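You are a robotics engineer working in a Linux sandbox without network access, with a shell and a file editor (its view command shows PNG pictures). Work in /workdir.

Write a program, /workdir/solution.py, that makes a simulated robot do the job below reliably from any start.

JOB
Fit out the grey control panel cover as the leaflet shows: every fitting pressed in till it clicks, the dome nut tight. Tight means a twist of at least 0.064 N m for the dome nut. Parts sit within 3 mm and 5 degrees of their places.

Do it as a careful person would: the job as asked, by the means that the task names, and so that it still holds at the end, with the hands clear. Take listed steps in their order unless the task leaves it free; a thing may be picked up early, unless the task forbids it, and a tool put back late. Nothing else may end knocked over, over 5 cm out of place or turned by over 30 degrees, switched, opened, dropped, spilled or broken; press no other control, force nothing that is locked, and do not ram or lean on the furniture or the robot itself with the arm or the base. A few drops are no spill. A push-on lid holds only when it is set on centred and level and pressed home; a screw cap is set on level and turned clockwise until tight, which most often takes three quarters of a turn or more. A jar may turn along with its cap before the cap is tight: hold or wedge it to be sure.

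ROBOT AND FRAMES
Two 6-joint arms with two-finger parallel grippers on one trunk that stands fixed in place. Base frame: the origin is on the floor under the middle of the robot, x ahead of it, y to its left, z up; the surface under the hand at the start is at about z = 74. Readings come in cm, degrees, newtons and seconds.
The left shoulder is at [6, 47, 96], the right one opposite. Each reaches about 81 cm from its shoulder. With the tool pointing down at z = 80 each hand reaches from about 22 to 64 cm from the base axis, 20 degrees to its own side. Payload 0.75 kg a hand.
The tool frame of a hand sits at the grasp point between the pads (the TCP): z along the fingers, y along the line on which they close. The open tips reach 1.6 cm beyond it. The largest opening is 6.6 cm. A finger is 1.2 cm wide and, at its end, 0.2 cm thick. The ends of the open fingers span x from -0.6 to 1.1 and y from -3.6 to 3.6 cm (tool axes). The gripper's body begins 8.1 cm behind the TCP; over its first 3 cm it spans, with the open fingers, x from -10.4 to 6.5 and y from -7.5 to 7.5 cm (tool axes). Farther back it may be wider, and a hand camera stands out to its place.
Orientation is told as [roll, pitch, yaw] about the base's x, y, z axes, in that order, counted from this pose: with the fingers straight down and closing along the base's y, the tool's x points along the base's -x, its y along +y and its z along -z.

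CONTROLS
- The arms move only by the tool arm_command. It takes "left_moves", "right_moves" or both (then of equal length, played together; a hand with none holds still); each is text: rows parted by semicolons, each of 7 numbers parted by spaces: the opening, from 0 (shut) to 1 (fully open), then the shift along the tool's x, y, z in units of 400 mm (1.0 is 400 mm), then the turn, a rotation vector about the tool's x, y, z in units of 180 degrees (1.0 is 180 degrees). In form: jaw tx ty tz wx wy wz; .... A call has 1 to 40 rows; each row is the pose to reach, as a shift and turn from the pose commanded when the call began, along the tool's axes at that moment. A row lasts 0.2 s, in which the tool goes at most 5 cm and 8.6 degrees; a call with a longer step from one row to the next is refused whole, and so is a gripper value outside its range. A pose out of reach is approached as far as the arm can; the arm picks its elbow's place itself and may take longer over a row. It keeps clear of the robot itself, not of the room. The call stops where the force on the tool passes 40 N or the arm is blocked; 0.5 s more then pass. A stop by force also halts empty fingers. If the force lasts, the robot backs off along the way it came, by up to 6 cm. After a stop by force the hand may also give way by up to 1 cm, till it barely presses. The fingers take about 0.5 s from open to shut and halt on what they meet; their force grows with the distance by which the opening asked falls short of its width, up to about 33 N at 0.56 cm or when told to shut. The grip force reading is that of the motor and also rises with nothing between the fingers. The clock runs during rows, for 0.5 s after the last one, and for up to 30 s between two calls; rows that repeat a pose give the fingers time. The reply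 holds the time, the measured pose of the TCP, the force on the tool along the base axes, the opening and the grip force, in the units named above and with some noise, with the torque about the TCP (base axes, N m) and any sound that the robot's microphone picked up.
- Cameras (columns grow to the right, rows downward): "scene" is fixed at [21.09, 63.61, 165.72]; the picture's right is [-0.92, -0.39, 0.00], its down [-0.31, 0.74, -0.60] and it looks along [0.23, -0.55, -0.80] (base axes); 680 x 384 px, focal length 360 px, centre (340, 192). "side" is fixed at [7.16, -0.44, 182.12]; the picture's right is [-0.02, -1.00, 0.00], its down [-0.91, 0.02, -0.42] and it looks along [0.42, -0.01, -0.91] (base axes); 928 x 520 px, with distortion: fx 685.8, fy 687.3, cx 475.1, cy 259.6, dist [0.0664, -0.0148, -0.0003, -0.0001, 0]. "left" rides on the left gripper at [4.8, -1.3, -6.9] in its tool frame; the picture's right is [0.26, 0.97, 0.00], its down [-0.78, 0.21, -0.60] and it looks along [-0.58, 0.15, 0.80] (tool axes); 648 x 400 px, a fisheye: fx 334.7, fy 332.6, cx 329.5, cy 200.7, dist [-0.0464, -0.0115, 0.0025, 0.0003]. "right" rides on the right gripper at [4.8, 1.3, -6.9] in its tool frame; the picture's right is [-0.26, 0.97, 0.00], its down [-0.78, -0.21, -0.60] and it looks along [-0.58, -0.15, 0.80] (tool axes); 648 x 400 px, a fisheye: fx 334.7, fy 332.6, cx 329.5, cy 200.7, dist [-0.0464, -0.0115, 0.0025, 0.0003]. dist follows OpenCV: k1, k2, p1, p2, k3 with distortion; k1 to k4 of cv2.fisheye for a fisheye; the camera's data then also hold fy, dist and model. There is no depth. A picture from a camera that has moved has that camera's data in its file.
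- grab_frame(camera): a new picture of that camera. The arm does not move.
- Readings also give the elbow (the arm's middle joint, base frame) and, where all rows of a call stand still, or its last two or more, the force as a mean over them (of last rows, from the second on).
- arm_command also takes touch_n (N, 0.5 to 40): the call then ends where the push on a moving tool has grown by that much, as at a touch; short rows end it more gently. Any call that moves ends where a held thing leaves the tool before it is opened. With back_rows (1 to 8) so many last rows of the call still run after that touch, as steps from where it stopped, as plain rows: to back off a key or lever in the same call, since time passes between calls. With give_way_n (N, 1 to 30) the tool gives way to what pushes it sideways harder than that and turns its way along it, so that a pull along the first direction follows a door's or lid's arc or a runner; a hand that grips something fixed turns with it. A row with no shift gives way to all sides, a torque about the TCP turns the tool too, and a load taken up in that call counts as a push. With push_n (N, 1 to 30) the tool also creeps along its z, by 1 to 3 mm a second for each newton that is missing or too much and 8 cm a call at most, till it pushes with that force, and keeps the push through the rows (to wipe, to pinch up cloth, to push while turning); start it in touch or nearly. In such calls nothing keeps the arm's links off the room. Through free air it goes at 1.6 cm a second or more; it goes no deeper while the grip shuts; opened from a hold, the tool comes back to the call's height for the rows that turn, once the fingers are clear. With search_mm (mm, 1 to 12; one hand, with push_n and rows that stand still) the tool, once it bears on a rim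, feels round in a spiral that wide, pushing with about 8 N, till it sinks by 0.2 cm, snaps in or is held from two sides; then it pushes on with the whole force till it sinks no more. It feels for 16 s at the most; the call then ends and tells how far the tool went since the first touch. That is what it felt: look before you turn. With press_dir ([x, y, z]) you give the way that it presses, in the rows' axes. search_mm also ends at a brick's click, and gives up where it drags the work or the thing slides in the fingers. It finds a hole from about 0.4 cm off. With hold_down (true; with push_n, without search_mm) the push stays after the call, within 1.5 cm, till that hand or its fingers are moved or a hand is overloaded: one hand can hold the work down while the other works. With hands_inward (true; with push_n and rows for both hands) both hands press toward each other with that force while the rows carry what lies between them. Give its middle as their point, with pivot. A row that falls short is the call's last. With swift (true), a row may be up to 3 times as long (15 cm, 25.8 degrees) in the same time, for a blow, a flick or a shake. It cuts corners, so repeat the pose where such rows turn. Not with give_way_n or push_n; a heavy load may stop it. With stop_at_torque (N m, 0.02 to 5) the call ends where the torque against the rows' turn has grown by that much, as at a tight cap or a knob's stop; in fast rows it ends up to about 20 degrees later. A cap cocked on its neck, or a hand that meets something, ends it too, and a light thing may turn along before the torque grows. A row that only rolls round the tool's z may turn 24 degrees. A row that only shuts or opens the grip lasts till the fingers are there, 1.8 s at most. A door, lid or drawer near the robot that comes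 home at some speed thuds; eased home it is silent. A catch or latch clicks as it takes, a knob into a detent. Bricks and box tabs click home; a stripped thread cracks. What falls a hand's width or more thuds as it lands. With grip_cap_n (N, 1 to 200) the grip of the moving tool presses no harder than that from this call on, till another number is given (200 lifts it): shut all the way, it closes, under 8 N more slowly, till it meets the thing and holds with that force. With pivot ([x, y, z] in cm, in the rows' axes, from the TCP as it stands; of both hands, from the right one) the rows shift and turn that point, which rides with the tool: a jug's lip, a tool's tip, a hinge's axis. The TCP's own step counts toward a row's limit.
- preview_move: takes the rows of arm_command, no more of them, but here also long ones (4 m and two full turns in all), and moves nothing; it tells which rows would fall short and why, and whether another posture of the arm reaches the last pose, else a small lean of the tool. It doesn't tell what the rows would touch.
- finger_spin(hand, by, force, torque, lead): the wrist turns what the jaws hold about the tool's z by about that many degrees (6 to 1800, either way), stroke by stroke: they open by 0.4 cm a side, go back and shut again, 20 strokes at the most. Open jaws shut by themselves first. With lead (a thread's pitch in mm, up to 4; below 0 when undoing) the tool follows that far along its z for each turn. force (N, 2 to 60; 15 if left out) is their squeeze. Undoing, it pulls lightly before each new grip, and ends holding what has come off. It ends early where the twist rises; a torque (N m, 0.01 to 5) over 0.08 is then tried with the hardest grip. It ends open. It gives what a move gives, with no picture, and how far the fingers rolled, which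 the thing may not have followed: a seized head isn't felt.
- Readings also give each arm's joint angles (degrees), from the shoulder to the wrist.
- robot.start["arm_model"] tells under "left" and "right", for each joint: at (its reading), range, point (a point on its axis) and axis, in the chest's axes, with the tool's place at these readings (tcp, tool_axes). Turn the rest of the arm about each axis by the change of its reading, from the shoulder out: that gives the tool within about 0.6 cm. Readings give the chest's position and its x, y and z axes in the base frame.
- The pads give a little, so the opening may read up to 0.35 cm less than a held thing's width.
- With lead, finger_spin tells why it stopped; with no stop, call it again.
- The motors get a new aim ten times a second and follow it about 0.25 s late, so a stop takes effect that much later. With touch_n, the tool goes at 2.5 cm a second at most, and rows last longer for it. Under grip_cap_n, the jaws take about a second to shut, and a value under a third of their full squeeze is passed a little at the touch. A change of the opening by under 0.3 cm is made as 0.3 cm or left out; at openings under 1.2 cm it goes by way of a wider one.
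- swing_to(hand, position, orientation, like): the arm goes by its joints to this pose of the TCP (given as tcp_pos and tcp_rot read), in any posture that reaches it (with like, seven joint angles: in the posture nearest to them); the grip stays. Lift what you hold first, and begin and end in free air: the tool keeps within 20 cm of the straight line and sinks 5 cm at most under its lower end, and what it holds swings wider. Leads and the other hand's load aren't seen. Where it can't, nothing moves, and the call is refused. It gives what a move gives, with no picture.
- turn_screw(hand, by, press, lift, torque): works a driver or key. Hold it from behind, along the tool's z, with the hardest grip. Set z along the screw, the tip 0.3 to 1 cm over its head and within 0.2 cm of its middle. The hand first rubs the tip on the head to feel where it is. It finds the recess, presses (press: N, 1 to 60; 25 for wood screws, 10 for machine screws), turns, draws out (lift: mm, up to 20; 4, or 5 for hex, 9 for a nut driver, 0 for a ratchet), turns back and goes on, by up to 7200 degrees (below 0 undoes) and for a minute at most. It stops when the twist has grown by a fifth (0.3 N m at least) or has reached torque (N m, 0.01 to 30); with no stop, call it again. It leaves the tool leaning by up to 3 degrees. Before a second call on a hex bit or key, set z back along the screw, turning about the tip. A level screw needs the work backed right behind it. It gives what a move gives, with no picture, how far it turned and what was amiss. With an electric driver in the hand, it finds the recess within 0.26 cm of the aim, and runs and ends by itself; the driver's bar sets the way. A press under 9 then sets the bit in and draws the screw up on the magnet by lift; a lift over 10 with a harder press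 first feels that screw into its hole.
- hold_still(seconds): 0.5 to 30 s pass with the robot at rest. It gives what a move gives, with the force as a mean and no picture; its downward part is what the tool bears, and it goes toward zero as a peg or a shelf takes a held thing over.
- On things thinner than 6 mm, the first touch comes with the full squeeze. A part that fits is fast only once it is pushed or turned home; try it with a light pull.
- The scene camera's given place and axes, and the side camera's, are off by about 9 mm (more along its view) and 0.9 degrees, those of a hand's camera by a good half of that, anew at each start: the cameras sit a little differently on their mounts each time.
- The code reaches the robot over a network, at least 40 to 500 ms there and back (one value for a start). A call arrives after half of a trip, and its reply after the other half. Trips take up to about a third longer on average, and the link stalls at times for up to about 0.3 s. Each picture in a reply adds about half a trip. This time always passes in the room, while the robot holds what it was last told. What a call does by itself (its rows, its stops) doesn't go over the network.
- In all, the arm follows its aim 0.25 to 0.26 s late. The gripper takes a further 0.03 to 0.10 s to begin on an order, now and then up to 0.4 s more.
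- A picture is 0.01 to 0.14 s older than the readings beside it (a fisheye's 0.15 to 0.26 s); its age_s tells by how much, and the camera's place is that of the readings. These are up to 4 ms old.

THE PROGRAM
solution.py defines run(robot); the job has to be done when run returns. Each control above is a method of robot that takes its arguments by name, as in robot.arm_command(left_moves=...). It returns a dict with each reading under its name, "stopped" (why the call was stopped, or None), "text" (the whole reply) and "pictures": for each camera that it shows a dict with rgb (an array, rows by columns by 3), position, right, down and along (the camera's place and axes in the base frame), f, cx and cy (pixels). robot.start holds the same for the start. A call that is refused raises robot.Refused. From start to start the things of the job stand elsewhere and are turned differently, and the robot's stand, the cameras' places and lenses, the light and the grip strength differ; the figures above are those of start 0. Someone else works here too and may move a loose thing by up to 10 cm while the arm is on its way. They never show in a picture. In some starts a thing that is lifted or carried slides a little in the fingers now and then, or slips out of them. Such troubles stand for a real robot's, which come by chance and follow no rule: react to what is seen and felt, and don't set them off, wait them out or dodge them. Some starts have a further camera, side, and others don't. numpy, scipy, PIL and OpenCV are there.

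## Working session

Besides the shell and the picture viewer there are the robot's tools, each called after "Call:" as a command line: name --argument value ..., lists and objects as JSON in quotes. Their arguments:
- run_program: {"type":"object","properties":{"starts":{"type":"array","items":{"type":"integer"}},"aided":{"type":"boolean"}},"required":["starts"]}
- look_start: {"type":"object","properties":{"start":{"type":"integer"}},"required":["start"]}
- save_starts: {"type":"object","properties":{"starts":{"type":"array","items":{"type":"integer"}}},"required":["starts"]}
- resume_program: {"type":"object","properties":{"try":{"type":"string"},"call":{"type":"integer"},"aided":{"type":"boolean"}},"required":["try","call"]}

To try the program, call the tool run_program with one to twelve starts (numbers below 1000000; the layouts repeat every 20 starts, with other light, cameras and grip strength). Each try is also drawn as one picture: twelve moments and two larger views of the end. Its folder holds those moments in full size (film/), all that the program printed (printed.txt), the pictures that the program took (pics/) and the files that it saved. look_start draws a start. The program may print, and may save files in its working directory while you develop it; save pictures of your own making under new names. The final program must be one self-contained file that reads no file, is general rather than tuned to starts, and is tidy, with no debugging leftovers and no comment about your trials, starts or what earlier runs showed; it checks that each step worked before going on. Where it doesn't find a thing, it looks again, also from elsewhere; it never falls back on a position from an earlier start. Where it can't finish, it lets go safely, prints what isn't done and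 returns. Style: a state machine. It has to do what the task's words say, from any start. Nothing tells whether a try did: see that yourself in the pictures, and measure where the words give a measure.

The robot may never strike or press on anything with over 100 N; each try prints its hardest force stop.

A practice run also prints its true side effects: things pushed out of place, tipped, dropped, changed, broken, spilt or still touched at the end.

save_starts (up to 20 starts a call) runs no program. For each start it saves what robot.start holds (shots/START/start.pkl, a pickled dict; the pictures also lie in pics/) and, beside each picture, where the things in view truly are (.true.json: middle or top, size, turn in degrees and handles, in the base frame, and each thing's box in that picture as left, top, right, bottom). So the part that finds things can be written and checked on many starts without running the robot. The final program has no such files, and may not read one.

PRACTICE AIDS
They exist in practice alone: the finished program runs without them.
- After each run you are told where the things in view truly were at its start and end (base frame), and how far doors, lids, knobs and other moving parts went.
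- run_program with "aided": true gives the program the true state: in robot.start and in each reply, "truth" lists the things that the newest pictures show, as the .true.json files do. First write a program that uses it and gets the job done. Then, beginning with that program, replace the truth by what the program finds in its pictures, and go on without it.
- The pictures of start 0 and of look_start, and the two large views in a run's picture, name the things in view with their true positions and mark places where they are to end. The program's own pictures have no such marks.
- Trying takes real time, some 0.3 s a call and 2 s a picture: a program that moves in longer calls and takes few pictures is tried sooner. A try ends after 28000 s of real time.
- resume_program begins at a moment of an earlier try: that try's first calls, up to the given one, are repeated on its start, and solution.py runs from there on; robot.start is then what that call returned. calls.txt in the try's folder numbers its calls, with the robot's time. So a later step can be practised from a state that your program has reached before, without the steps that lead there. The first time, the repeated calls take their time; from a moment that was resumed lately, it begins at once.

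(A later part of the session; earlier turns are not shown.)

```bash
cd /workdir && cat src/f_bench.py
```

```text
# --------------------------------------------------------------- the bench

OUTWARD = {"left": 1, "right": -1}


def relief(boxes, margin=0.0):
    """The height of the table with level boxes on it, each widened by a margin, as a function of points."""
    poses, halves = np.array([pose for pose, _ in boxes]), np.array([half for _, half in boxes]) + margin

    def heights(points):
        local = np.einsum("bnk,bkj->bnj", points[:, :2] - poses[:, None, :2, 3], poses[:, :2, :2])
        return np.where((np.abs(local) < halves[:, None]).all(2), poses[:, 2, 3, None], TABLE).max(0)
    return heights


class View:
    """A picture from the camera of a hand at rest, with that hand's fingers masked."""

    def __init__(self, robot, arm):
        arm.send([arm.aim])
        self.picture = Picture(robot.grab_frame(camera=arm.side)["pictures"][arm.side])
        self.arm, self.hand = arm, arm.pose
        self.masks = [] if arm.mount is None else silhouettes(self.picture, fingers(arm.opening), arm.mount, 3)

    @property
    def camera(self):
        return self.hand @ inverse(self.arm.mount)

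    def hide(self, held):
        """Masks the fitting in the hand as well."""
        self.masks += silhouettes(self.picture, held.whole, self.arm.mount @ held.pose, 3)

    def match(self, part, pose, pivot, spread, reaches=(6, 4, 3, 2)):
        """Fits a fitting, whatever lies behind it. Returns its pose, and about 1 if its outline, hues and shade agree."""
        to_camera = inverse(self.camera)
        patches = part.seen_from(inverse(to_camera @ pose)[:3, 3])
        motion, _, drawing = fit(self.picture, [(patches, to_camera @ pose)], [0], to_camera @ pivot, spread,
                                 self.masks, reaches=reaches, coarse=True, alone=True)
        self.drawing = drawing  # dev
        pose = self.camera @ motion @ to_camera @ pose
        shade = shade_match(self.picture, patches, to_camera @ pose, pose[2, :3], self.masks)
        self.shade = shade  # dev
        return pose, drawing.score + 0.7 * (drawing.hue_match() - 0.7) + 0.5 * (shade - 0.7)


class Bench:
    """What is known of the work: where the boards, the cover and the fittings are."""

    def __init__(self, robot):
        self.robot, self.survey = robot, Survey()
        self.arms = {side: Arm(robot, side, self.survey) for side in ("left", "right")}
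        self.parts = [Fitting(*entry) for entry in KIT]
        self.found = set()                   # the boards and the cover, once they have been seen

    def on(self, carrier):
        return [part for part in self.parts if part.carrier == carrier]

    def under(self, part):
        """The fitting that another one is seated on."""
        return next(other for other in self.parts if other.kind == STANDS_ON[part.kind])

    def place(self, carrier):
        return np.eye(4) if carrier == "table" else self.survey.place(carrier)

    def where(self, part):
        return self.place(part.carrier) @ part.pose

    def put(self, part, carrier, pose):
        part.carrier, part.pose = carrier, inverse(self.place(carrier)) @ pose

    def bodies(self, carrier, eye):
        """A board or the cover and the fittings on it, the farthest from the eye first."""
        base = BOARDS.get(carrier) or [Patch([COVER], "cover", 0.2 if eye[2] > 18 else 0.0)] + [
            patch for part in self.parts if part.kind not in STANDS_ON for patch in placed(hole(part.kind), part.seat)]
        parts = sorted(self.on(carrier), key=lambda p: (p.pose[2, 3] > 0.5, -math.dist(p.pose[:2, 3], eye[:2])))
        return [(base, np.eye(4))] + [(part.looks, part.pose) for part in parts], parts

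    def calibrate(self, view):
        """Finds how the camera sits on its hand from the outlines of the fingers."""
        arm, best = view.arm, (0.0, None)
        given = inverse(view.picture.pose) @ arm.reading
        for depth in (0.0, 0.8, -0.8, 1.6, -1.6):
            guess = shift(z=depth) @ given
            motion, _, drawing = fit(view.picture, [(fingers(arm.opening), guess)], [0], np.eye(4),
                                     (0.4, 0.4, 0.6, 0.4, 0.4, 0.4), reaches=(14, 10, 7, 5, 3, 2), coarse=True)
            best = max(best, (drawing.score, motion @ guess), key=lambda entry: entry[0])
            if best[0] > 0.85:
                break
        if best[0] > 0.7:
            arm.mount = best[1]
            view.masks = silhouettes(view.picture, fingers(arm.opening), arm.mount, 3)
        return best[0] > 0.7

    def search(self, view, carrier):
        """Seeks a board or the cover anywhere in a view. Returns its pose, or None."""
        if carrier == "cover":
            height, x, y, yaws = COVER_TOP, (30, 72), (-25, 35), range(-20, 21, 5)
        else:
            height, x, y, yaws = BOARD_TOP, (20, 90), sorted((0, 70 * OUTWARD[carrier])), range(-60, 61, 5)
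        patches = [patch for body, pose in self.bodies(carrier, np.zeros(3))[0] for patch in placed(body, pose)]
        top = TopView(view.picture, view.camera, height, view.masks, 0.4, x, y)
        for x, y, yaw, _ in itertools.islice(top.find(patches, yaws), 2):
            pose = self.measure(view, carrier, level(x, y, height, yaw))
            if pose is not None:
                return pose
        return None

    def measure(self, view, carrier, guess=None, focus=None):
        """The pose of a board or the cover as this view shows it, or None.
        The survey learns from it. A guess stands for a thing that is not yet known."""
        arm, to_camera = view.arm, inverse(view.camera)
        if guess is None:
            pose, spread = self.place(carrier), 1.5 * self.survey.spread(arm, carrier)
            pivot = shift(*apply(view.hand, FINGERTIP))
        else:
            pose, spread = guess, np.array([1.0, 1.0, 1.2, 3.0, 3.0, 3.0])
            pivot = shift(*apply(guess, (-7, 6 * OUTWARD[carrier], 0) if carrier in BOARDS else (0, 0, 0)))
        bodies, _ = self.bodies(carrier, apply(inverse(pose), view.camera[:3, 3]))
        bodies = [(patches, to_camera @ pose @ own) for patches, own in bodies]
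        focus, fits = None if focus is None else apply(to_camera @ pose, focus), []
        for spread in (spread, np.maximum(2 * spread, (0.6, 0.6, 0.6, 1.5, 1.5, 1.5))):
            fits.append(fit(view.picture, bodies, range(len(bodies)), to_camera @ pivot, spread, view.masks,
                            coarse=spread[:3].max() > 0.3, focus=focus))
            if fits[-1][2].score > 0.6:
                break
        motion, covariance, drawing = max(fits, key=lambda result: result[2].score)
        view.drawing = drawing  # dev
        if drawing.score < (0.48 if guess is None else 0.55):
            return None
        seen = inverse(arm.mount) @ motion @ to_camera @ pose
        if guess is not None:
            self.survey.locate(carrier, (*guess[:3, 3], yaw_of(guess)), (5.0, 5.0, 0.3, 10.0))
            arms = np.cross(pivot[:3, 3] - apply(view.hand, FINGERTIP), np.eye(3)).T * math.pi / 180
            carry = np.block([[np.eye(3), arms], [np.zeros((3, 3)), np.eye(3)]])
            covariance = carry @ covariance @ carry.T
        self.survey.loosen(carrier, 0.04)
        view.surprise = self.survey.surprise(arm, carrier, seen, covariance)  # dev
        if self.survey.surprise(arm, carrier, seen, covariance) > 6:
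            self.survey.loosen(carrier, 2.0)
            if drawing.score < 0.6 or self.survey.surprise(arm, carrier, seen, covariance) > 6:
                return None
        self.survey.update(arm, carrier, seen, covariance)
        self.found.add(carrier)
        view.hand = arm.pose
        return view.hand @ seen

    def measure_around(self, view, part):
        """Measures what a fitting is on without that fitting, which may be out of place."""
        masks = view.masks
        view.masks = masks + silhouettes(view.picture, part.looks, inverse(view.camera) @ self.where(part), 12)
        pose = self.measure(view, part.carrier)
        view.masks = masks
        return pose

    def refine(self, view, part, base, spread):
        """Fits one fitting alone, on a board or the cover whose pose is known.
        Returns its pose and how well it matched."""
        to_camera = inverse(view.camera)
        bodies, parts = self.bodies(part.carrier, apply(inverse(base), view.camera[:3, 3]))
        bodies = [(patches, to_camera @ base @ own) for patches, own in bodies]
        index = 1 + parts.index(part)
        motion, _, drawing = fit(view.picture, bodies, [index], bodies[index][1], spread, view.masks,
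                                 reaches=(6, 4, 3, 2), coarse=spread[0] > 0.15)
        view.drawing = drawing  # dev
        return view.camera @ motion @ bodies[index][1], drawing.score

    def still_on(self, view, part, carrier):
        """Whether a missed fitting is in its place after all, on a board that may have been moved."""
        base = self.measure(view, carrier)
        if base is None:
            base = self.search(view, carrier)
        part.carrier = carrier
        if base is None or self.refine(view, part, base, (0.1, 0.1, 0.01, 0.1, 0.1, part.play))[1] < 0.5:
            part.carrier = None
        return part.carrier is not None

    def loose(self, view, part, pose, askew=False):
        """Fits a fitting that is in no pocket or hole, allowing if asked for it resting `askew`.
        Returns its pose and how well it matched."""
        pivot = level(*pose[:3, 3], yaw_of(pose))
        roll, play = (0.1 if part.round else 9.0, 6.0) if lying(pose) else (9.0, part.play)
        plain = view.match(part, pose, pivot, (0.4, 0.4, 0.02, 0.1, 0.1, play))
        if not askew or plain[1] > 0.9:
            return plain
        tipped = view.match(part, pose, pivot, (0.5, 0.5, 0.6, roll, 9.0, play))
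        return tipped if tipped[1] > plain[1] + 0.1 else plain

    def in_hand(self, view, part):
        """The pose of the held fitting in the hand, allowing for it having slid or tipped if need be."""
        mount, best, most = view.arm.mount, part.pose, 0.3
        for spread in ((0.12, 0.03, 0.07, 0.5, 2.5, 0.5), (0.35, 0.05, 0.35, 1.0, 12.0, 1.0)):
            motion, _, drawing = fit(view.picture, [(part.whole, mount @ part.pose)], [0], mount @ shift(*FINGERTIP),
                                     spread, view.masks, reaches=(6, 4, 3, 2), coarse=True, alone=True)
            note("held %.2f" % drawing.score, to_twist(shift(*-FINGERTIP) @ inverse(mount) @ motion @ mount @ shift(*FINGERTIP)))  # dev
            if drawing.score > most:
                best, most = inverse(mount) @ motion @ mount @ part.pose, drawing.score + 0.1
                view.drawing = drawing  # dev
            if drawing.score > 0.8:
                break
        return best

    def blocks(self):
        """The boards, the cover, its fixture and the leaflet as boxes: the top face's middle, and its half sizes."""
        boards = [(self.place(side) @ shift(-7.51, 6.0 * OUTWARD[side]), (12.18, 10.48)) for side in BOARDS]
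        cover = self.place("cover")
        return boards + [(cover, (10.27, 17.3)), (cover @ shift(z=BOARD_TOP - COVER_TOP), (12.8, 19.8)),
                         (cover @ shift(27.0, 0.0, 20.0), (8.0, 20.0))]

    def room(self, part, gap):
        """A test of whether a hand, opened by a gap beyond a width, keeps clear of everything but the
        fitting at a pose. Its pocket always leaves room, and its seat has only the leaflet in the way."""
        floor = relief(self.blocks() + [(self.where(other) @ shift(z=other.size.height), (other.size.half * 2)[:2])
                                        for other in self.parts if other is not part and other.carrier in self.found])

        leaflet, seat = relief(self.blocks()[-1:]), self.place("cover") @ part.seat

        def free(pose, hand, width):
            if not part.strayed and pose[2, 3] > BOARD_TOP - 0.5:
                return True
            points = apply(hand, hand_points(min(width + gap, FULL_OPENING)))
            return (points[:, 2] > (leaflet if np.array_equal(pose, seat) else floor)(points)).all()
        return free

    def hovering(self, part, pose):
        """How far a stray fitting at a pose is above resting on anything; negative where it is sunk in."""
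        points, play = apply(pose, part.corners), np.where(part.corners[:, 2:] < -0.05, 0.4, 0.0)
        borne = np.ones(len(points), bool)
        for other in self.parts:
            for carrier, place in (other.home, ("cover", other.seat)):
                if other.carrier != carrier and other.kind in HOLES:             # an empty pocket or hole
                    local = apply(inverse(self.place(carrier) @ place), points)[:, :2]
                    borne &= (np.abs(local) > HOLES[other.kind][:, :2].max(0) + play).any(1)
        least, most = (points[:, 2] - relief(self.blocks(), margin)(points) for margin in (0.5, -0.5))
        return np.clip(0.0, least.min(), most[borne].min()) if borne.any() else math.inf

    def attitude(self, views, part, sightings):
        """The pose of a stray fitting from its rough poses in two views, and how well it matches."""
        def match(view, pose, spread, reaches=(6, 4, 3, 2)):
            return view.match(part, pose, shift(*apply(pose, part.core)), spread, reaches)

        def centred(rotation, poses):
            core = crossing([(view.camera[:3, 3], apply(pose, part.core)) for view, pose in zip(views, poses)])
            return frame(rotation, core - rotation @ part.core)

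        def polished(pose):
            second, _ = match(views[1], pose, (0.25, 0.25, 0.05, 5, 5, 5))
            first, _ = match(views[0], second, (0.25, 0.25, 0.05, 0.1, 0.1, 0.1))
            pose = centred(second[:3, :3], (first, second))
            return pose, np.mean([match(view, pose, (0.04,) * 6, (2,))[1] for view in views])

        def merit(result):
            pose, score = result
            return score - 0.25 * np.clip(abs(self.hovering(part, pose)) - 0.3, 0, 1.2) - tilt_of(pose) / 3000

        rough = [match(views[0], centred(rotation, sightings), (0.25, 0.25, 0.05, 8, 8, 8), (4, 2))
                 for rotation in part.attitudes(yaw_of(sightings[1]))]
        rough.sort(key=lambda result: -result[1] - merit(result))
        ways = [[pose for pose, _ in rough if tilt_of(pose) // 60.1 == way][:5] for way in range(3)]
        fine = [polished(pose) for pose in itertools.chain(*ways)]
        fine += [polished(pose) for pose, _ in sorted(fine, key=merit)[-5:]]
        note("attitudes", " ".join("%.0f:%.2f(%.1f)" % (tilt_of(p), s, self.hovering(part, p)) for p, s in sorted(fine, key=merit)[:-5:-1]))  # dev
        pose, score = max(fine, key=merit)
        match(views[1], pose, (0.01,) * 6)  # dev
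        if lying(pose) and (part.round or part.kind == "nut"):           # give it a level y axis
            pose[:3, :3] = turn(2, math.degrees(math.atan2(pose[1, 2], pose[0, 2]))) @ turn(1, tilt_of(pose))
        return shift(z=-np.clip(self.hovering(part, pose), -0.5, 0.3)) @ pose, merit((pose, score))

    def spot(self, view, part, last, distance):
        """Seeks a stray fitting within a distance of its last pose, at rest on the table, a board or the cover.
        Returns its pose, or None."""
        to_camera, masks, floor = inverse(view.camera), list(view.masks), relief(self.blocks())
        for other in self.parts:
            if other is not part and other.carrier in self.found:
                masks += silhouettes(view.picture, other.looks, to_camera @ self.where(other), 2)
        best, most = None, 0.5
        sunk = [(BOARD_TOP, np.eye(4)), (COVER_TOP, np.eye(4))]          # in a pocket or hole
        for height, rest in [*itertools.product((TABLE, BOARD_TOP, COVER_TOP), part.rests()), *sunk]:
            faces = [patch if len(patch.shapes) > 1 else patch._replace(colour=patch.colour.split()[0])
                     for patch in part.seen_from(20 * rest[2, :3] + part.core) if patch.trust > 0]
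            yaws = range(0, 360, 10) if 20 < tilt_of(rest) < 160 else [0] if part.round else range(-90, 90, 10)
            top = TopView(view.picture, view.camera, height + apply(rest, (0, 0, 0.8 * part.size.height))[2], masks,
                          0.15, *(last[:2, 3:] + np.array([-1, 1]) * (distance + 5)))
            step = 3.0 if upright(rest) and tilt_of(rest) > 20 else 1.0          # it may lean on a higher thing
            places = (place for place in itertools.islice(top.find(placed(faces, rest), yaws, 7.0, 0.7), 12)
                      if math.dist(place[:2], last[:2, 3]) < distance and abs(floor(np.array([place]))[0] - height) < step)
            for x, y, yaw, likeness in itertools.islice(places, 3):
                pose, score = self.loose(view, part, level(x, y, height, yaw) @ rest, askew=True)
                merit = score + 0.5 * likeness - 0.004 * math.dist((x, y), last[:2, 3]) - tilt_of(rest) / 1200
                merit -= 0.12 * sum(math.dist((x, y), earlier) < 1.0 for earlier in part.sightings)
                if merit > 0.6: note("spot", pose[:3, 3], "%.0f %.2f %.2f %.2f" % (tilt_of(pose), likeness, score, merit))  # dev
                if merit > most:
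                    best, most = pose, merit
                    view.best = view.drawing  # dev
        return best
```

```bash
cd /workdir && sed -n 1,340p src/g_job.py
```

```text
# ----------------------------------------------------------------- the job

HANDLE = {"left": (-7.0, 4.0), "right": (-7.0, -4.5)}    # an empty pocket near a board's middle
VIEWPOINTS = {                               # for each arm, over its board and over the cover
    "left": {"left": ((46, 33), (52, 38), (38, 28)), "cover": ((42, 10), (38, 4), (44, 18))},
    "right": {"right": ((46, -23), (52, -30), (38, -25)), "cover": ((42, -8), (36, -4), (44, -14))},
}
REVIEWPOINTS = ((50, 12), (43, 4), (55, 20))         # over the finished cover, toward the arm's own side
LOOKOUTS = ((8, 0), (0, 0), (6, 10), (6, -10), (18, 0), (-8, 0))         # toward the shoulder and aside from a loss
PRESSED_BY_FINGERTIPS = ("grommet", "bezel", "window")   # too soft or too stiff to press home in the grip
LIGHT_GRIP = {"grommet": 6, "nut": 11}       # N: the one squashes, the other must not lever on the gland
GAPS = (1.4, 0.7, -0.5)                      # room for the open fingers; with the last, they nudge a fitting aside
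MOST_PECKS, MOST_SETBACKS = 36, 8
ROLL, ROLL_RANGE = np.eye(6)[5], 162.0       # the last joint, and how far it is turned either way
NUT_RUN, NUT_PITCH = 1020.0, 0.15            # the nut runs freely for at least so many degrees; cm a turn
TIGHT = 0.18                                 # N m: the twist that is asked for, and the wrist's friction on top


def likeliest_hole(misses):
    """Where to try next, as an offset from the place where the hole was seen."""
    grid = np.mgrid[-0.6:0.601:0.025, -0.6:0.601:0.025]
    belief = (1 + (grid ** 2).sum(0) / 0.15 ** 2) ** -2
    for miss in misses:
        belief *= 1 - 0.9 * np.exp(-(((grid - miss[:, None, None]) ** 2).sum(0) / 0.1 ** 2) ** 2)
    return grid.reshape(2, -1)[:, cv2.GaussianBlur(belief, (0, 0), 3.0).argmax()]


def outward_from(side, point):
    """The level direction from a shoulder to a point."""
    direction = (point - SHOULDER[side]) * (1, 1, 0)
    return direction / np.linalg.norm(direction)


def facing_out(side, point, lean=0.0):
    """A hand's pose with its fingertips at a point and its camera looking away from the shoulder."""
    return leaning(math.degrees(math.atan2(*(SHOULDER[side] - point)[1::-1])), lean, point)


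class Job:
    """The state machine. Each state is a method that returns the next state."""

    def __init__(self, robot):
        self.robot, self.bench = robot, Bench(robot)
        self.arm = self.bench.arms["left"]
        self.part = self.plan = None         # the fitting in work, and how it is to be moved
        self.source = self.seat = None       # its pose before and after the move
        self.relay = None                    # where it is to stand on the table first
        self.gap = GAPS[0]
        self.dragged = {}                    # how far boards have been drawn nearer
        self.pecks, self.misses, self.drift = 0, [], np.zeros(2)         # of the search for its hole
        self.turned = 0.0                    # how far the nut has been screwed on

    # Helpers.

    def use(self, side):
        """Takes up work with one arm, with the other out of its way."""
        self.arm = self.bench.arms[side]
        self.park("left" if side == "right" else "right")
        return self.arm

    def park(self, side):
        arm, outward = self.bench.arms[side], OUTWARD[side]
        if outward * arm.tip[1] < 22:
            arm.travel(leaning(180 - 15 * outward, 0, (40, 36 * outward, 90)))

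    def find(self, carrier):
        """Seeks a board or the cover from one viewpoint after another."""
        arm, bench = self.arm, self.bench
        for x, y in VIEWPOINTS[arm.side].get(carrier, ()):
            arm.travel(leaning(180, -5, (x, y, 101)))
            view = View(self.robot, arm)
            if arm.mount is None and not bench.calibrate(view):
                note("not calibrated")  # dev
                continue
            for held in bench.on("hand"):
                view.hide(held)
            pose = bench.measure(view, carrier) if carrier in bench.found else None
            if pose is None:
                pose = bench.search(view, carrier)
            sketch(view, carrier)  # dev
            note("find", carrier, "%.2f" % view.drawing.score, bench.survey.state[12:])  # dev
            if pose is not None:
                return True
        return False

    def look(self, carrier):
        """A view of a board or the cover, and its pose (None if it isn't made out)."""
        view = View(self.robot, self.arm)
        pose = self.bench.measure(view, carrier)
        sketch(view, carrier)  # dev
        note(carrier, "%.2f" % view.drawing.score, "surprise %.1f" % getattr(view, "surprise", -1))  # dev
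        return view, pose

    def sight(self):
        """The pose of the fitting under the hand, or None if it isn't there."""
        part = self.part
        if part.carrier == "table":
            view = View(self.robot, self.arm)
            pose, score = self.bench.loose(view, part, part.pose)
        else:
            view, base = self.look(part.carrier)
            if base is None:
                return None
            doubt = 0.3 if part.setbacks else 0.1
            pose, score = self.bench.refine(view, part, base, (doubt, doubt, 0.01, 0.1, 0.1, 5 * doubt * part.play))
        sketch(view, "part")  # dev
        note("part %.2f" % score, "off", to_twist(inverse(self.bench.where(part)) @ pose))  # dev
        return pose if score > 0.3 else None

    def overlook(self, pose, height, back, aside):
        """A view of a place from a height, so far toward the shoulder and aside; None if the arm can't get there."""
        arm, point = self.arm, np.r_[pose[:2, 3], height]
        outward = outward_from(arm.side, point)
        for more, lean in ((0, 0), (3, -12), (6, -24), (10, -30), (-4, 0)):
            hand = facing_out(arm.side, point - (back + more) * outward + aside * np.cross(outward, (0, 0, 1)), lean)
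            if strain(arm.side, hand) < math.inf:
                arm.travel(hand)
                view = View(self.robot, arm)
                for carrier in (arm.side, "cover"):
                    self.bench.measure(view, carrier)
                return view
        return None

    def pinpoint(self, pose):
        """Takes two closer looks at what may be the stray fitting, and notes how it lies where they meet."""
        bench, part, views, sightings = self.bench, self.part, [], []
        for aside in (4, -4):
            view = self.overlook(pose, CRUISE, 0, aside)
            pose = view and bench.spot(view, part, pose, 3.0)
            if view: view.drawing = getattr(view, "best", view.drawing); sketch(view, "near")  # dev
            if pose is None:
                return False
            views.append(view)
            sightings.append(pose)
        pose, score = bench.attitude(views, part, sightings)
        sketch(view, "attitude")  # dev
        note("RESULT stray", pose[:3, 3], "tilt %.0f score %.2f" % (tilt_of(pose), score), "moved", (pose - sightings[1])[:3, 3])  # dev
        part.sightings.append(pose[:2, 3])
        if score < 0.4:
            return False
        bench.put(part, "table", pose)
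        board, pocket = part.home
        part.strayed = tilt_of(pose) > 6 or math.dist(pose[:3, 3], (bench.place(board) @ pocket)[:3, 3]) > 0.7
        return True

    def holding(self):
        return 0.4 * self.plan.grasp.width < self.arm.opening < self.plan.grasp.width + 0.6

    def raised(self, height):
        """The hand's pose with the held fitting so high above its seat."""
        return shift(z=height) @ self.seat @ inverse(self.part.pose)

    def peeking(self):
        """A pose above the seat from which the camera sees the hole past the held fitting."""
        height = self.part.entry + 1.9
        hand = self.raised(height)
        aside = max(self.part.size.half) + 0.3 - height * math.tan(math.radians(30 - self.plan.grasp.lean))
        return shift(*(-np.clip(aside, 0.0, 1.5) * hand[:2, 0])) @ hand

    def free_spot(self):
        """Where on the table the held fitting is most easily stood."""
        spots = [level(RELAY[0], RELAY[1] + aside, TABLE + self.part.size.peg, yaw)
                 for aside in (0, -6, 6) for yaw in range(-90, 91, 15)]
        return min(spots, key=lambda spot: abs(yaw_of(spot)) / 10 + abs(spot[1, 3] - RELAY[1]) / 2
                   + strain(self.arm.side, spot @ self.plan.target @ inverse(self.part.pose)))

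    def offset(self):
        """The twist from the seat to the held fitting, in the base's axes."""
        at = shift(*self.seat[:3, 3])
        return to_twist(inverse(at) @ self.arm.pose @ self.part.pose @ inverse(self.seat) @ at)

    def snapped(self):
        return self.arm.sounds[-1:] == ["snap"]

    def popped(self):
        return self.arm.sounds[-1:] == ["pop"]

    def bear_down(self, most):
        """Pushes straight down, harder and harder, until a snap is heard."""
        arm, rest, force = self.arm, self.arm.aim, 0
        while not self.snapped() and force < most:
            harder = force + (6 if force else 12)
            forces = np.r_[np.linspace(force, harder, 4)[1:], harder]
            force = harder
            if arm.send([rest + arm.yielding((0, 0, -f)) for f in forces])["stopped"]:
                return
            note("force", force, arm.tip, arm.force)  # dev
        if force:
            arm.send([rest + arm.yielding((0, 0, -force / 2)), rest, rest])

    def let_go(self, clearance):
        """Stops pushing, opens the fingers by a clearance and draws them up."""
        arm = self.arm
        arm.lean(1.0)
        arm.grip(arm.opening + clearance)
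        arm.move(shift(z=self.part.size.height + self.part.size.peg + 1.0) @ arm.pose)

    def slide_board(self, side, by):
        """Draws a board along with the shut fingertips in an empty pocket."""
        arm = self.use(side)

        def hand(height):
            poses = [facing_out(side, apply(board, (*HANDLE[side], height)), lean) for lean in (0, -10, -20)]
            return next((pose for pose in poses if stretch(side, pose) < 56.5), poses[-1])

        arm.jaw = 0.0
        for _ in range(2):
            board = self.bench.place(side)
            arm.travel(hand(1.5))
            board = self.look(side)[1]
            if board is not None or not self.find(side):
                break
        if board is None:
            return False
        arm.move(hand(0.5), 0.5)
        arm.reach(hand(-0.65))
        note("hooked", arm.tip - apply(hand(-0.65), FINGERTIP), arm.force)  # dev
        before = arm.tip
        arm.reach(shift(*by) @ hand(-0.65), 0.4)
        note("drawn", arm.tip - before, "for", by, arm.force)  # dev
        arm.lean(0.0)
        moved = (arm.tip - before) * (1, 1, 0)
        arm.move(shift(z=5.0) @ arm.pose)
        self.bench.survey.locate(side, (*(board[:3, 3] + moved), yaw_of(board)), (0.7, 0.7, 0.05, 4.0))
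        return self.look(side)[1] is not None or self.find(side)

    def peck(self):
        """Sets the peg down lightly on the likeliest place of the hole, always from the
        same side so that the joints' friction acts alike. Returns how deep it went."""
        arm, peg, aside = self.arm, self.part.entry, likeliest_hole(self.misses)
        outward = outward_from(arm.side, self.seat[:3, 3])
        back = -0.35 * outward + 0.25 * np.cross(outward, (0, 0, 1))
        path = [shift(z=max(peg + 0.6 - self.offset()[2], 0.0)) @ arm.pose]
        heights = (0.9, 0.9, 0.7, 0.5, 0.35, 0.2, 0.05, -0.1, -0.25)
        for share, height in itertools.zip_longest((1, 1, 0.4), heights, fillvalue=0):
            path.append(shift(*(np.r_[aside - self.drift, 0] + share * back)) @ self.raised(peg + height))
        arm.follow([arm.joints_for(pose) for pose in path], push=4.0)
        landed = self.offset()
        note("peck", aside, "landed", landed, "depth %.2f" % (peg - landed[2]), "Fz %.0f" % arm.force[2])  # dev
        self.drift += 0.4 * np.clip(landed[:2] - aside, -0.2, 0.2)
        self.misses.append(landed[:2])
        self.pecks += 1
        return peg - landed[2]

    # States.

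    def survey(self):
        """Finds both boards and the cover."""
        for side, carrier in (("right", "right"), ("right", "cover"), ("left", "cover"), ("left", "left")):
            self.use(side)
            if not self.find(carrier) and carrier != "cover":
                return self.finish
        ready = "cover" in self.bench.found and all(arm.mount is not None for arm in self.bench.arms.values())
        return self.choose if ready else self.finish

    def choose(self):
        """Picks the next fitting in the leaflet's order, and the hand and grasp for it.
        The nut comes first in its step, as the gland may need pressing in again under it."""
        bench = self.bench
        waiting = [part for part in bench.parts if not part.done]
        if not waiting:
            return self.review
        part = self.part = min(waiting, key=lambda p: (
            p.step, p.kind != "nut", p is not self.part, p.carrier != self.arm.side))
        if part.setbacks > MOST_SETBACKS:
            return self.give_up
        source, seat = bench.where(part), bench.place("cover") @ part.seat
        for self.gap in GAPS if part.strayed else GAPS[:1]:
            self.plan, self.relay = plan_route(part, bench.arms, source, seat, bench.room(part, self.gap))
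            if self.plan.side is not None:
                break
        note("PLAN", part.kind, self.plan.side, "%.1f" % self.plan.cost, self.plan.grasp, "relay" if self.relay is not None else "", self.gap)  # dev
        far = self.plan.side is None or (part.carrier not in self.dragged and stretch(
            self.plan.side, hand_on(source @ self.plan.source, self.plan.grasp)) > 58)
        if far and part.carrier in BOARDS and part.step > 4:
            return self.draw_nearer
        if self.plan.side is None:
            return self.seek if part.strayed else self.give_up
        self.use(self.plan.side)
        return self.approach

    def draw_nearer(self):
        """Brings a board's far pockets within easy reach."""
        side, place = self.part.carrier, self.bench.where(self.part)[:3, 3]
        distance = np.clip(math.dist(place[:2], SHOULDER[side][:2]) - 56.0, 2.0, 10.0)
        by = -distance * outward_from(side, apply(self.bench.place(side), (*HANDLE[side], 0)))
        if side in self.dragged:
            self.part.setbacks += 3
        self.dragged[side] = self.dragged.get(side, 0.0) + by
        return self.choose if self.slide_board(side, by) else self.give_up

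    def approach(self):
        """Brings the open fingers down around the fitting, by sight."""
        part, arm, plan = self.part, self.arm, self.plan
        arm.jaw = min(plan.grasp.width + max(self.gap, 0.7), FULL_OPENING)
        above = shift(z=part.size.height + 1.0)
        arm.travel(above @ hand_on(self.bench.where(part) @ plan.source, plan.grasp))
        for _ in range(3):
            self.source = self.sight()
            if self.source is None:
                return self.seek
            goal = hand_on(self.source @ plan.source, plan.grasp)
            miss = to_twist(inverse(shift(*arm.tip)) @ arm.pose @ inverse(above @ goal) @ shift(*arm.tip))
            note("miss", miss)  # dev
            if np.abs(miss[:3]).max() < 0.6 and np.abs(miss[3:]).max() < 2.5:
                break
            arm.move(above @ goal, 0.5)
        if np.hypot(*miss[:2]) > 0.25:
            arm.move(shift(z=-0.6) @ above @ goal)
        arm.settle(goal, 0.15, 0.13, 3)
        note("down", arm.tip - apply(goal, FINGERTIP))  # dev
        return self.rethink if arm.short and math.dist(arm.tip, apply(goal, FINGERTIP)) > 0.4 else self.grasp

    def rethink(self):
        """Rules out a grasp that the arm can't reach after all."""
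        print(f"The {self.part.kind} can't be reached that way; trying another grasp.")
        self.part.barred.append((self.plan.side, self.plan.grasp.heading, self.plan.grasp.lean))
        self.part.setbacks += 1
        return self.choose

    def seek(self):
        """Looks from higher up for a fitting that isn't where it was thought to be."""
        bench, part, arm = self.bench, self.part, self.arm
        carrier, last = part.carrier, arm.pose @ part.pose if part.carrier == "hand" else bench.where(part)
        note("RESULT seek", part.kind, carrier, last[:3, 3])  # dev
        print(f"The {part.kind} isn't {'in the hand' if carrier == 'hand' else 'where it was'}; looking for it.")
        part.carrier, part.setbacks, arm.jaw = None, part.setbacks + 1, FULL_OPENING
        for back, aside in LOOKOUTS:
            view = self.overlook(last, 92.0, back, aside)
            if view is None:
                continue
            if carrier in BOARDS and bench.still_on(view, part, carrier):
                return self.choose
            pose = bench.spot(view, part, last, 25.0)
            view.drawing = getattr(view, "best", view.drawing); sketch(view, "far")  # dev
            if pose is not None and self.pinpoint(pose):
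                return self.choose
        return self.give_up

    def grasp(self):
```

```bash
cd /workdir && sed -n 341,662p src/g_job.py
```

```text
        part, arm, plan = self.part, self.arm, self.plan
        arm.grip(0, grip_cap_n=LIGHT_GRIP.get(part.kind, 200))
        note("opening", arm.opening, "for", plan.grasp.width)  # dev
        if not self.holding():
            self.let_go(1.4)
            return self.seek
        # The pads square the fitting up between them; along them it stays where it was.
        meant = hand_on(self.source @ plan.source, plan.grasp) @ shift(*FINGERTIP)
        slip = to_twist(inverse(arm.pose @ shift(*FINGERTIP)) @ meant)
        note("slip", slip)  # dev
        part.carrier = "hand"
        part.pose = (shift(*FINGERTIP) @ from_twist(slip * (1, 0, 1, 0, 1, 0)) @ shift(*-FINGERTIP)
                     @ inverse(hand_on(np.eye(4), plan.grasp)))
        self.pecks, self.misses, self.drift = 0, [], np.zeros(2)
        return self.carry

    def carry(self):
        part, arm = self.part, self.arm
        place = self.bench.place("cover") @ part.seat if self.relay is None else self.relay
        self.seat = place @ self.plan.target
        lift = arm.line(arm.pose, shift(z=part.size.peg + 0.6) @ arm.pose, 0.5)
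        arm.travel(self.peeking() if self.relay is None else self.raised(1.5), path=lift)
        if not self.holding():
            return self.seek
        return self.aim if self.relay is None else self.stand

    def stand(self):
        """Puts the fitting on the table, to be taken afresh."""
        part, arm = self.part, self.arm
        view = View(self.robot, arm)
        part.pose = self.bench.in_hand(view, part)
        sketch(view, "held")  # dev
        arm.move(self.raised(0.5))
        arm.reach(self.raised(-0.3), 0.15)
        note("stood", self.offset())  # dev
        if not self.holding():
            return self.seek
        self.bench.put(part, "table", shift(*self.offset()[:2]) @ self.relay)
        part.setbacks += not upright(self.relay)
        self.let_go(1.4)
        return self.choose if part.small or upright(self.relay) else self.seek

    def aim(self):
        """Sees how the fitting lies in the hand and where its hole is."""
        bench, part, arm = self.bench, self.part, self.arm
        view = View(self.robot, arm)
        before, part.pose = part.pose, bench.in_hand(view, part)
        sketch(view, "held")  # dev
        view.hide(part)
        cover = bench.measure(view, "cover", focus=part.seat[:3, 3])
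        sketch(view, "cover")  # dev
        note("cover %.2f" % view.drawing.score, "surprise %.1f" % getattr(view, "surprise", -1))  # dev
        if cover is None:
            part.setbacks += 1
            if part.setbacks > MOST_SETBACKS or not self.find("cover"):
                return self.give_up
            self.seat = bench.place("cover") @ part.seat @ self.plan.target
            arm.travel(shift(z=0.5 * part.setbacks) @ self.peeking())
            return self.aim
        seat, end = cover @ part.seat @ self.plan.target, (0, 0, -part.size.peg)
        change = apply(arm.pose @ part.pose, end) - apply(arm.pose @ before, end) - (seat - self.seat)[:3, 3]
        note("vs survey", to_twist(inverse(bench.place("cover") @ part.seat) @ cover @ part.seat), "change", change)  # dev
        if self.misses and np.hypot(*change[:2]) < 0.12:
            part.pose = before               # nothing new: the misses so far still count
        else:
            self.seat, self.misses = seat, []
        if stretch(arm.side, self.raised(0.0)) > 60.1:
            return self.set_aside
        arm.sounds.clear()
        arm.move(self.raised(part.entry + 0.9), 0.5)
        return self.insert

    def insert(self):
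        depth = self.peck()
        if not self.holding():
            return self.seek
        if self.part.kind == "nut" and depth > 0.15:
            return self.start_nut
        if self.snapped() or depth > 0.45 or (depth > 0.25 and self.arm.force[2] < 7):
            return self.press
        return self.insert if self.pecks % 6 else self.back_off

    def back_off(self):
        """Lifts a fitting that hasn't found its hole, for another look."""
        self.arm.move(shift(z=self.part.entry + 0.9 - self.offset()[2]) @ self.arm.pose, 0.4)
        self.arm.move(self.peeking(), 0.5)
        if not self.holding():
            return self.seek
        return self.aim if self.pecks < MOST_PECKS else self.set_aside

    def set_aside(self):
        """Takes a fitting that won't go in as it is held to the table, for a new grasp."""
        print(f"The {self.part.kind} won't go in as it is held; taking it afresh.")
        self.part.setbacks += 2
        self.relay = self.free_spot()
        return self.carry

    def press(self):
        """Presses the fitting home while it is still held."""
        part, arm = self.part, self.arm
        arm.reach(shift(*self.offset()[:2]) @ self.raised(-0.1))
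        note("home", self.offset(), arm.force)  # dev
        most = {"grommet": math.inf, "bezel": 0.4}.get(part.kind, part.size.peg - 0.4)       # these two tip in the grip
        if self.offset()[2] <= most and part.kind not in PRESSED_BY_FINGERTIPS + ("collar",):
            self.bear_down(24)
        return self.release if self.snapped() or self.offset()[2] <= most else self.back_off

    def release(self):
        part = self.part
        part.carrier, part.pose, part.pushes = "cover", part.seat, 0
        self.let_go(1.0)
        part.done = self.snapped()
        note("RESULT", part.kind, part.done, self.pecks, self.arm.sounds)  # dev
        return self.choose if part.done else self.inspect if part.kind == "collar" else self.push

    def push(self):
        """Presses on a fitting in its hole with both fingertips until it clicks."""
        part = self.part
        plan = plan_push(part, self.bench.arms, self.seat)
        note("PUSH", plan.side, "%.1f" % plan.cost, plan.grasp)  # dev
        arm = self.use(plan.side)
        arm.jaw, goal = plan.grasp.width, hand_on(self.seat, plan.grasp)
        arm.travel(shift(z=1.2) @ goal, height=self.seat[2, 3] + part.size.height + 2.0)
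        arm.move(shift(z=0.6) @ goal)
        note("above", arm.tip - apply(goal, FINGERTIP))  # dev
        arm.sounds.clear()
        arm.reach(goal)
        note("on", arm.tip - apply(goal, FINGERTIP), arm.force)  # dev
        if arm.tip[2] < apply(goal, FINGERTIP)[2] + 0.95:
            self.bear_down(30)
        arm.move(shift(z=2.0) @ arm.pose)
        part.done, part.pushes = self.snapped(), part.pushes + 1
        note("RESULT pushed", part.kind, part.done)  # dev
        return self.choose if part.done else self.inspect

    def inspect(self):
        """Looks at a fitting that hasn't clicked. The collar never does: it only has to lie in its place.
        Any other is pressed once more, which must leave it flush, or taken out and put in again."""
        bench, part, arm = self.bench, self.part, self.arm
        arm.grip(FULL_OPENING)
        view = View(self.robot, arm)
        cover = bench.measure_around(view, part)
        if cover is None:
            return self.seek
        pose, score = bench.refine(view, part, cover, (0.25, 0.25, 0.5, 3.5, 3.5, part.play))
        sketch(view, "seated")  # dev
        off = to_twist(inverse(cover @ part.seat) @ pose)
        note("RESULT inspect %.2f" % score, off)  # dev
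        if score < (0.3 if part.kind == "collar" else 0.6):
            return self.seek
        in_hole = np.hypot(*off[:2]) < 0.3 and off[2] < 0.6 * part.size.peg
        flush = in_hole and off[2] < 0.1
        if in_hole and part.kind == "collar" or flush and part.pushes > 1:
            part.done = True
            return self.choose
        part.setbacks += 1
        if flush or in_hole and part.pushes % 2 and np.hypot(*off[3:5]) < 5:
            self.seat = cover @ part.seat
            return self.push
        print(f"The {part.kind} sits askew; taking it out again.")
        part.pose = inverse(cover) @ pose
        return self.choose

    def start_nut(self):
        """Sets the nut down on the gland's thread."""
        part, arm = self.part, self.arm
        arm.follow(arm.line(arm.pose, shift(*self.offset()[:2]) @ self.raised(-0.05), 0.15), push=4.0)
        note("landed", self.offset(), arm.force)  # dev
        if self.offset()[2] > 0.22:
            return self.back_off
        part.carrier, part.pose, self.turned = "cover", part.seat, 0.0
        return self.regrip

    def regrip(self):
        """Winds the wrist back and takes the nut afresh: gently, square on its flats and true to
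        its axis, since a hand that circles round the nut works the gland out of the cover."""
        arm, width = self.arm, self.plan.grasp.width
        back = NUT_PERIOD * ((arm.joints[5] + ROLL_RANGE) // NUT_PERIOD)
        sunk = NUT_PITCH * min(self.turned, NUT_RUN) / 360
        joints = backward(arm.side, shift(z=0.05 - sunk) @ hand_on(self.seat, self.plan.grasp))
        joints[5] = backward(arm.side, arm.pose)[5] - back
        for _ in range(4):
            goal = forward(arm.side, joints)
            arm.lean(2.0)
            arm.grip(width + 1.3)
            arm.move(shift(z=goal[2, 3] + 1.2 - arm.pose[2, 3]) @ arm.pose, 0.5)
            if back:
                arm.send([arm.aim - ROLL * back] * 2)
            arm.settle(goal, 0.4, 0.15, 3)
            note("down", (inverse(goal) @ arm.pose)[:3, 3])  # dev
            arm.trim(goal[:3, 3])
            before = arm.pose  # dev
            arm.grip(0, grip_cap_n=5)
            note("regrip", (inverse(goal) @ before)[:3, 3], (inverse(goal) @ arm.pose)[:3, 3], arm.opening, arm.sounds)  # dev
            square = abs(arm.opening - width) < 0.07
            if square and abs((inverse(goal) @ arm.pose)[0, 3]) < 0.15:
                break
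            back = 0.0 if square else -NUT_PERIOD / 3
            joints[5] -= back
        if not self.holding():
            self.let_go(1.4)
            return self.give_up if self.turned else self.seek
        return self.screw

    def screw(self):
        """Turns the nut on clockwise, bearing down on it: lightly held, then firmly and slowly near its end."""
        arm, start = self.arm, self.arm.joints[5]
        if self.popped():
            return self.press_gland
        if self.turned > 2 * NUT_RUN:
            return self.give_up
        if start > ROLL_RANGE - 20:
            return self.regrip
        if self.turned < NUT_RUN - 10:
            step, angle, limit, squeeze = 10.0, min(65.0, NUT_RUN - self.turned), 0.13, LIGHT_GRIP["nut"]
        else:
            step, angle, limit, squeeze = 1.0, 36.0, 0.1, 200
        angle = min(angle, ROLL_RANGE - start)
        arm.grip(0, grip_cap_n=squeeze)
        arm.lean(8.0 if step > 5 else 14.0)
        angles = np.linspace(0, angle, 2 + int(angle / step))[1:]
        reply = arm.send([arm.aim + ROLL * a for a in angles], stop_at_torque=limit)
        self.turned += arm.joints[5] - start
        across = arm.pose[:3, 1] * (1, 1, 0)                     # along this line the pads feel the nut's axis
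        self.seat = shift(*(0.7 * across * ((arm.pose - self.seat)[:3, 3] @ across))) @ self.seat
        note("turned %.0f" % self.turned, (arm.pose - self.seat)[:3, 3], self.seat[:2, 3], "Fz %.0f" % arm.force[2], "T %.2f" % arm.twist, "lag %.1f" % (arm.aim[5] - arm.joints[5]), arm.opening, arm.sounds, bool(reply["stopped"]))  # dev
        return self.tighten if reply["stopped"] or arm.twist > 0.15 else self.screw

    def tighten(self):
        """Turns on in small steps until the wrist feels well over the twist that is asked for."""
        arm, start, felt = self.arm, self.arm.joints[5], 0
        arm.grip(0, grip_cap_n=200)
        arm.lean(12.0)
        while felt < 2 and arm.aim[5] < start + 8:
            arm.send([arm.aim + ROLL * (0.0 if felt else 0.8)] * 3)
            felt = felt + 1 if arm.twist > TIGHT else 0
            note("twist", arm.twist, "lag %.2f" % (arm.aim[5] - arm.joints[5]), "moved %.2f" % (arm.joints[5] - start), arm.opening)  # dev
        self.turned += arm.joints[5] - start
        if felt < 2 or self.popped():
            return self.screw
        if self.turned < NUT_RUN - 200:
            return self.unscrew
        self.let_go(1.4)
        self.part.pose = shift(z=-NUT_PITCH * NUT_RUN / 360) @ self.part.seat
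        self.part.done = not self.popped()
        note("RESULT nut", self.part.done, "%.0f" % self.turned, arm.sounds)  # dev
        return self.choose if self.part.done else self.regrip

    def unscrew(self):
        """Takes off a nut that has jammed on its first turn, to set it on again."""
        part, arm = self.part, self.arm
        part.setbacks += 1
        note("RESULT jammed", self.turned)  # dev
        if arm.joints[5] - self.turned < -ROLL_RANGE - 5 or part.setbacks > MOST_SETBACKS:
            return self.give_up
        arm.lean(2.0)
        arm.send([arm.aim - ROLL * a for a in np.linspace(0, self.turned + 5, 30)])
        self.seat = level(*self.seat[:3, 3], yaw_of(arm.pose @ inverse(hand_on(np.eye(4), self.plan.grasp))))
        part.carrier, part.pose = "hand", inverse(arm.pose) @ self.seat
        return self.back_off

    def press_gland(self):
        """Presses the gland in again when it has sprung out, by its corners on both sides of the nut."""
        arm, cover, gland = self.arm, self.bench.place("cover"), self.bench.under(self.part)
        print("The gland has sprung out; pressing it in again.")
        gland.pushes += 1
        if gland.pushes > 2 * MOST_SETBACKS:
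            gland.done = False
            return self.give_up
        back = (yaw_of(cover) + 45 - yaw_of(arm.pose @ frame(DOWN))) % 90
        back -= 90 * (arm.joints[5] - back < -ROLL_RANGE)
        arm.lean(8.0)
        arm.send([arm.aim - ROLL * a for a in np.linspace(0, back, 10)])
        self.turned -= back
        arm.lean(2.0)
        arm.grip(self.plan.grasp.width + 0.25)
        arm.reach(shift(z=cover[2, 3] + 1.0 - arm.tip[2]) @ arm.pose)
        note("on gland", arm.tip[2] - cover[2, 3], arm.force, arm.opening)  # dev
        self.bear_down(30)
        note("RESULT gland again", self.snapped(), "%.0f" % self.turned)  # dev
        arm.move(shift(z=0.6) @ arm.pose)
        return self.regrip

    def review(self):
        """Looks the finished cover over. A fitting that no view shows in its seat doesn't count as done."""
        unseen, spread = self.bench.parts, (0.08, 0.08, 0.08, 0.5, 0.5, 0.5)
        for side in ("left", "right"):
            arm = self.use(side)
            arm.jaw = FULL_OPENING
            for x, y in REVIEWPOINTS:
                arm.travel(leaning(180, -5, (x, y * OUTWARD[side], 92)))
                view, cover = self.look("cover")
                if cover is not None:
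                    note("RESULT review", " ".join("%.2f" % self.bench.refine(view, p, cover, spread)[1] for p in self.bench.parts))  # dev
                    unseen = [part for part in unseen if self.bench.refine(view, part, cover, spread)[1] < 0.45]
                if not unseen:
                    return self.finish
        for part in unseen:
            part.done = False
        return self.finish

    def give_up(self):
        """Sets down or lets go of what the hand still holds."""
        part, arm = self.part, self.arm
        note("RESULT GIVE UP", part.kind, part.carrier, arm.opening)  # dev
        if part.carrier == "hand" and self.holding():
            self.seat = self.free_spot() @ self.plan.target
            arm.travel(self.raised(1.5))
            arm.reach(self.raised(-0.2))
        self.let_go(1.4)
        return self.finish

    def finish(self):
        """Puts the boards back, takes the hands away and tells what isn't done."""
        for side, by in self.dragged.items():
            if not self.slide_board(side, -by):
                print(f"The {side} board may not be back in its place.")
        for side, arm in self.bench.arms.items():
            arm.travel(leaning(180, 0, (42, 50 * OUTWARD[side], 98)))
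        missing = [part.kind for part in self.bench.parts if not part.done]
        print("Not fitted: " + ", ".join(missing) + "." if missing else "All fittings are in and the dome nut is tight.")
        return None
```

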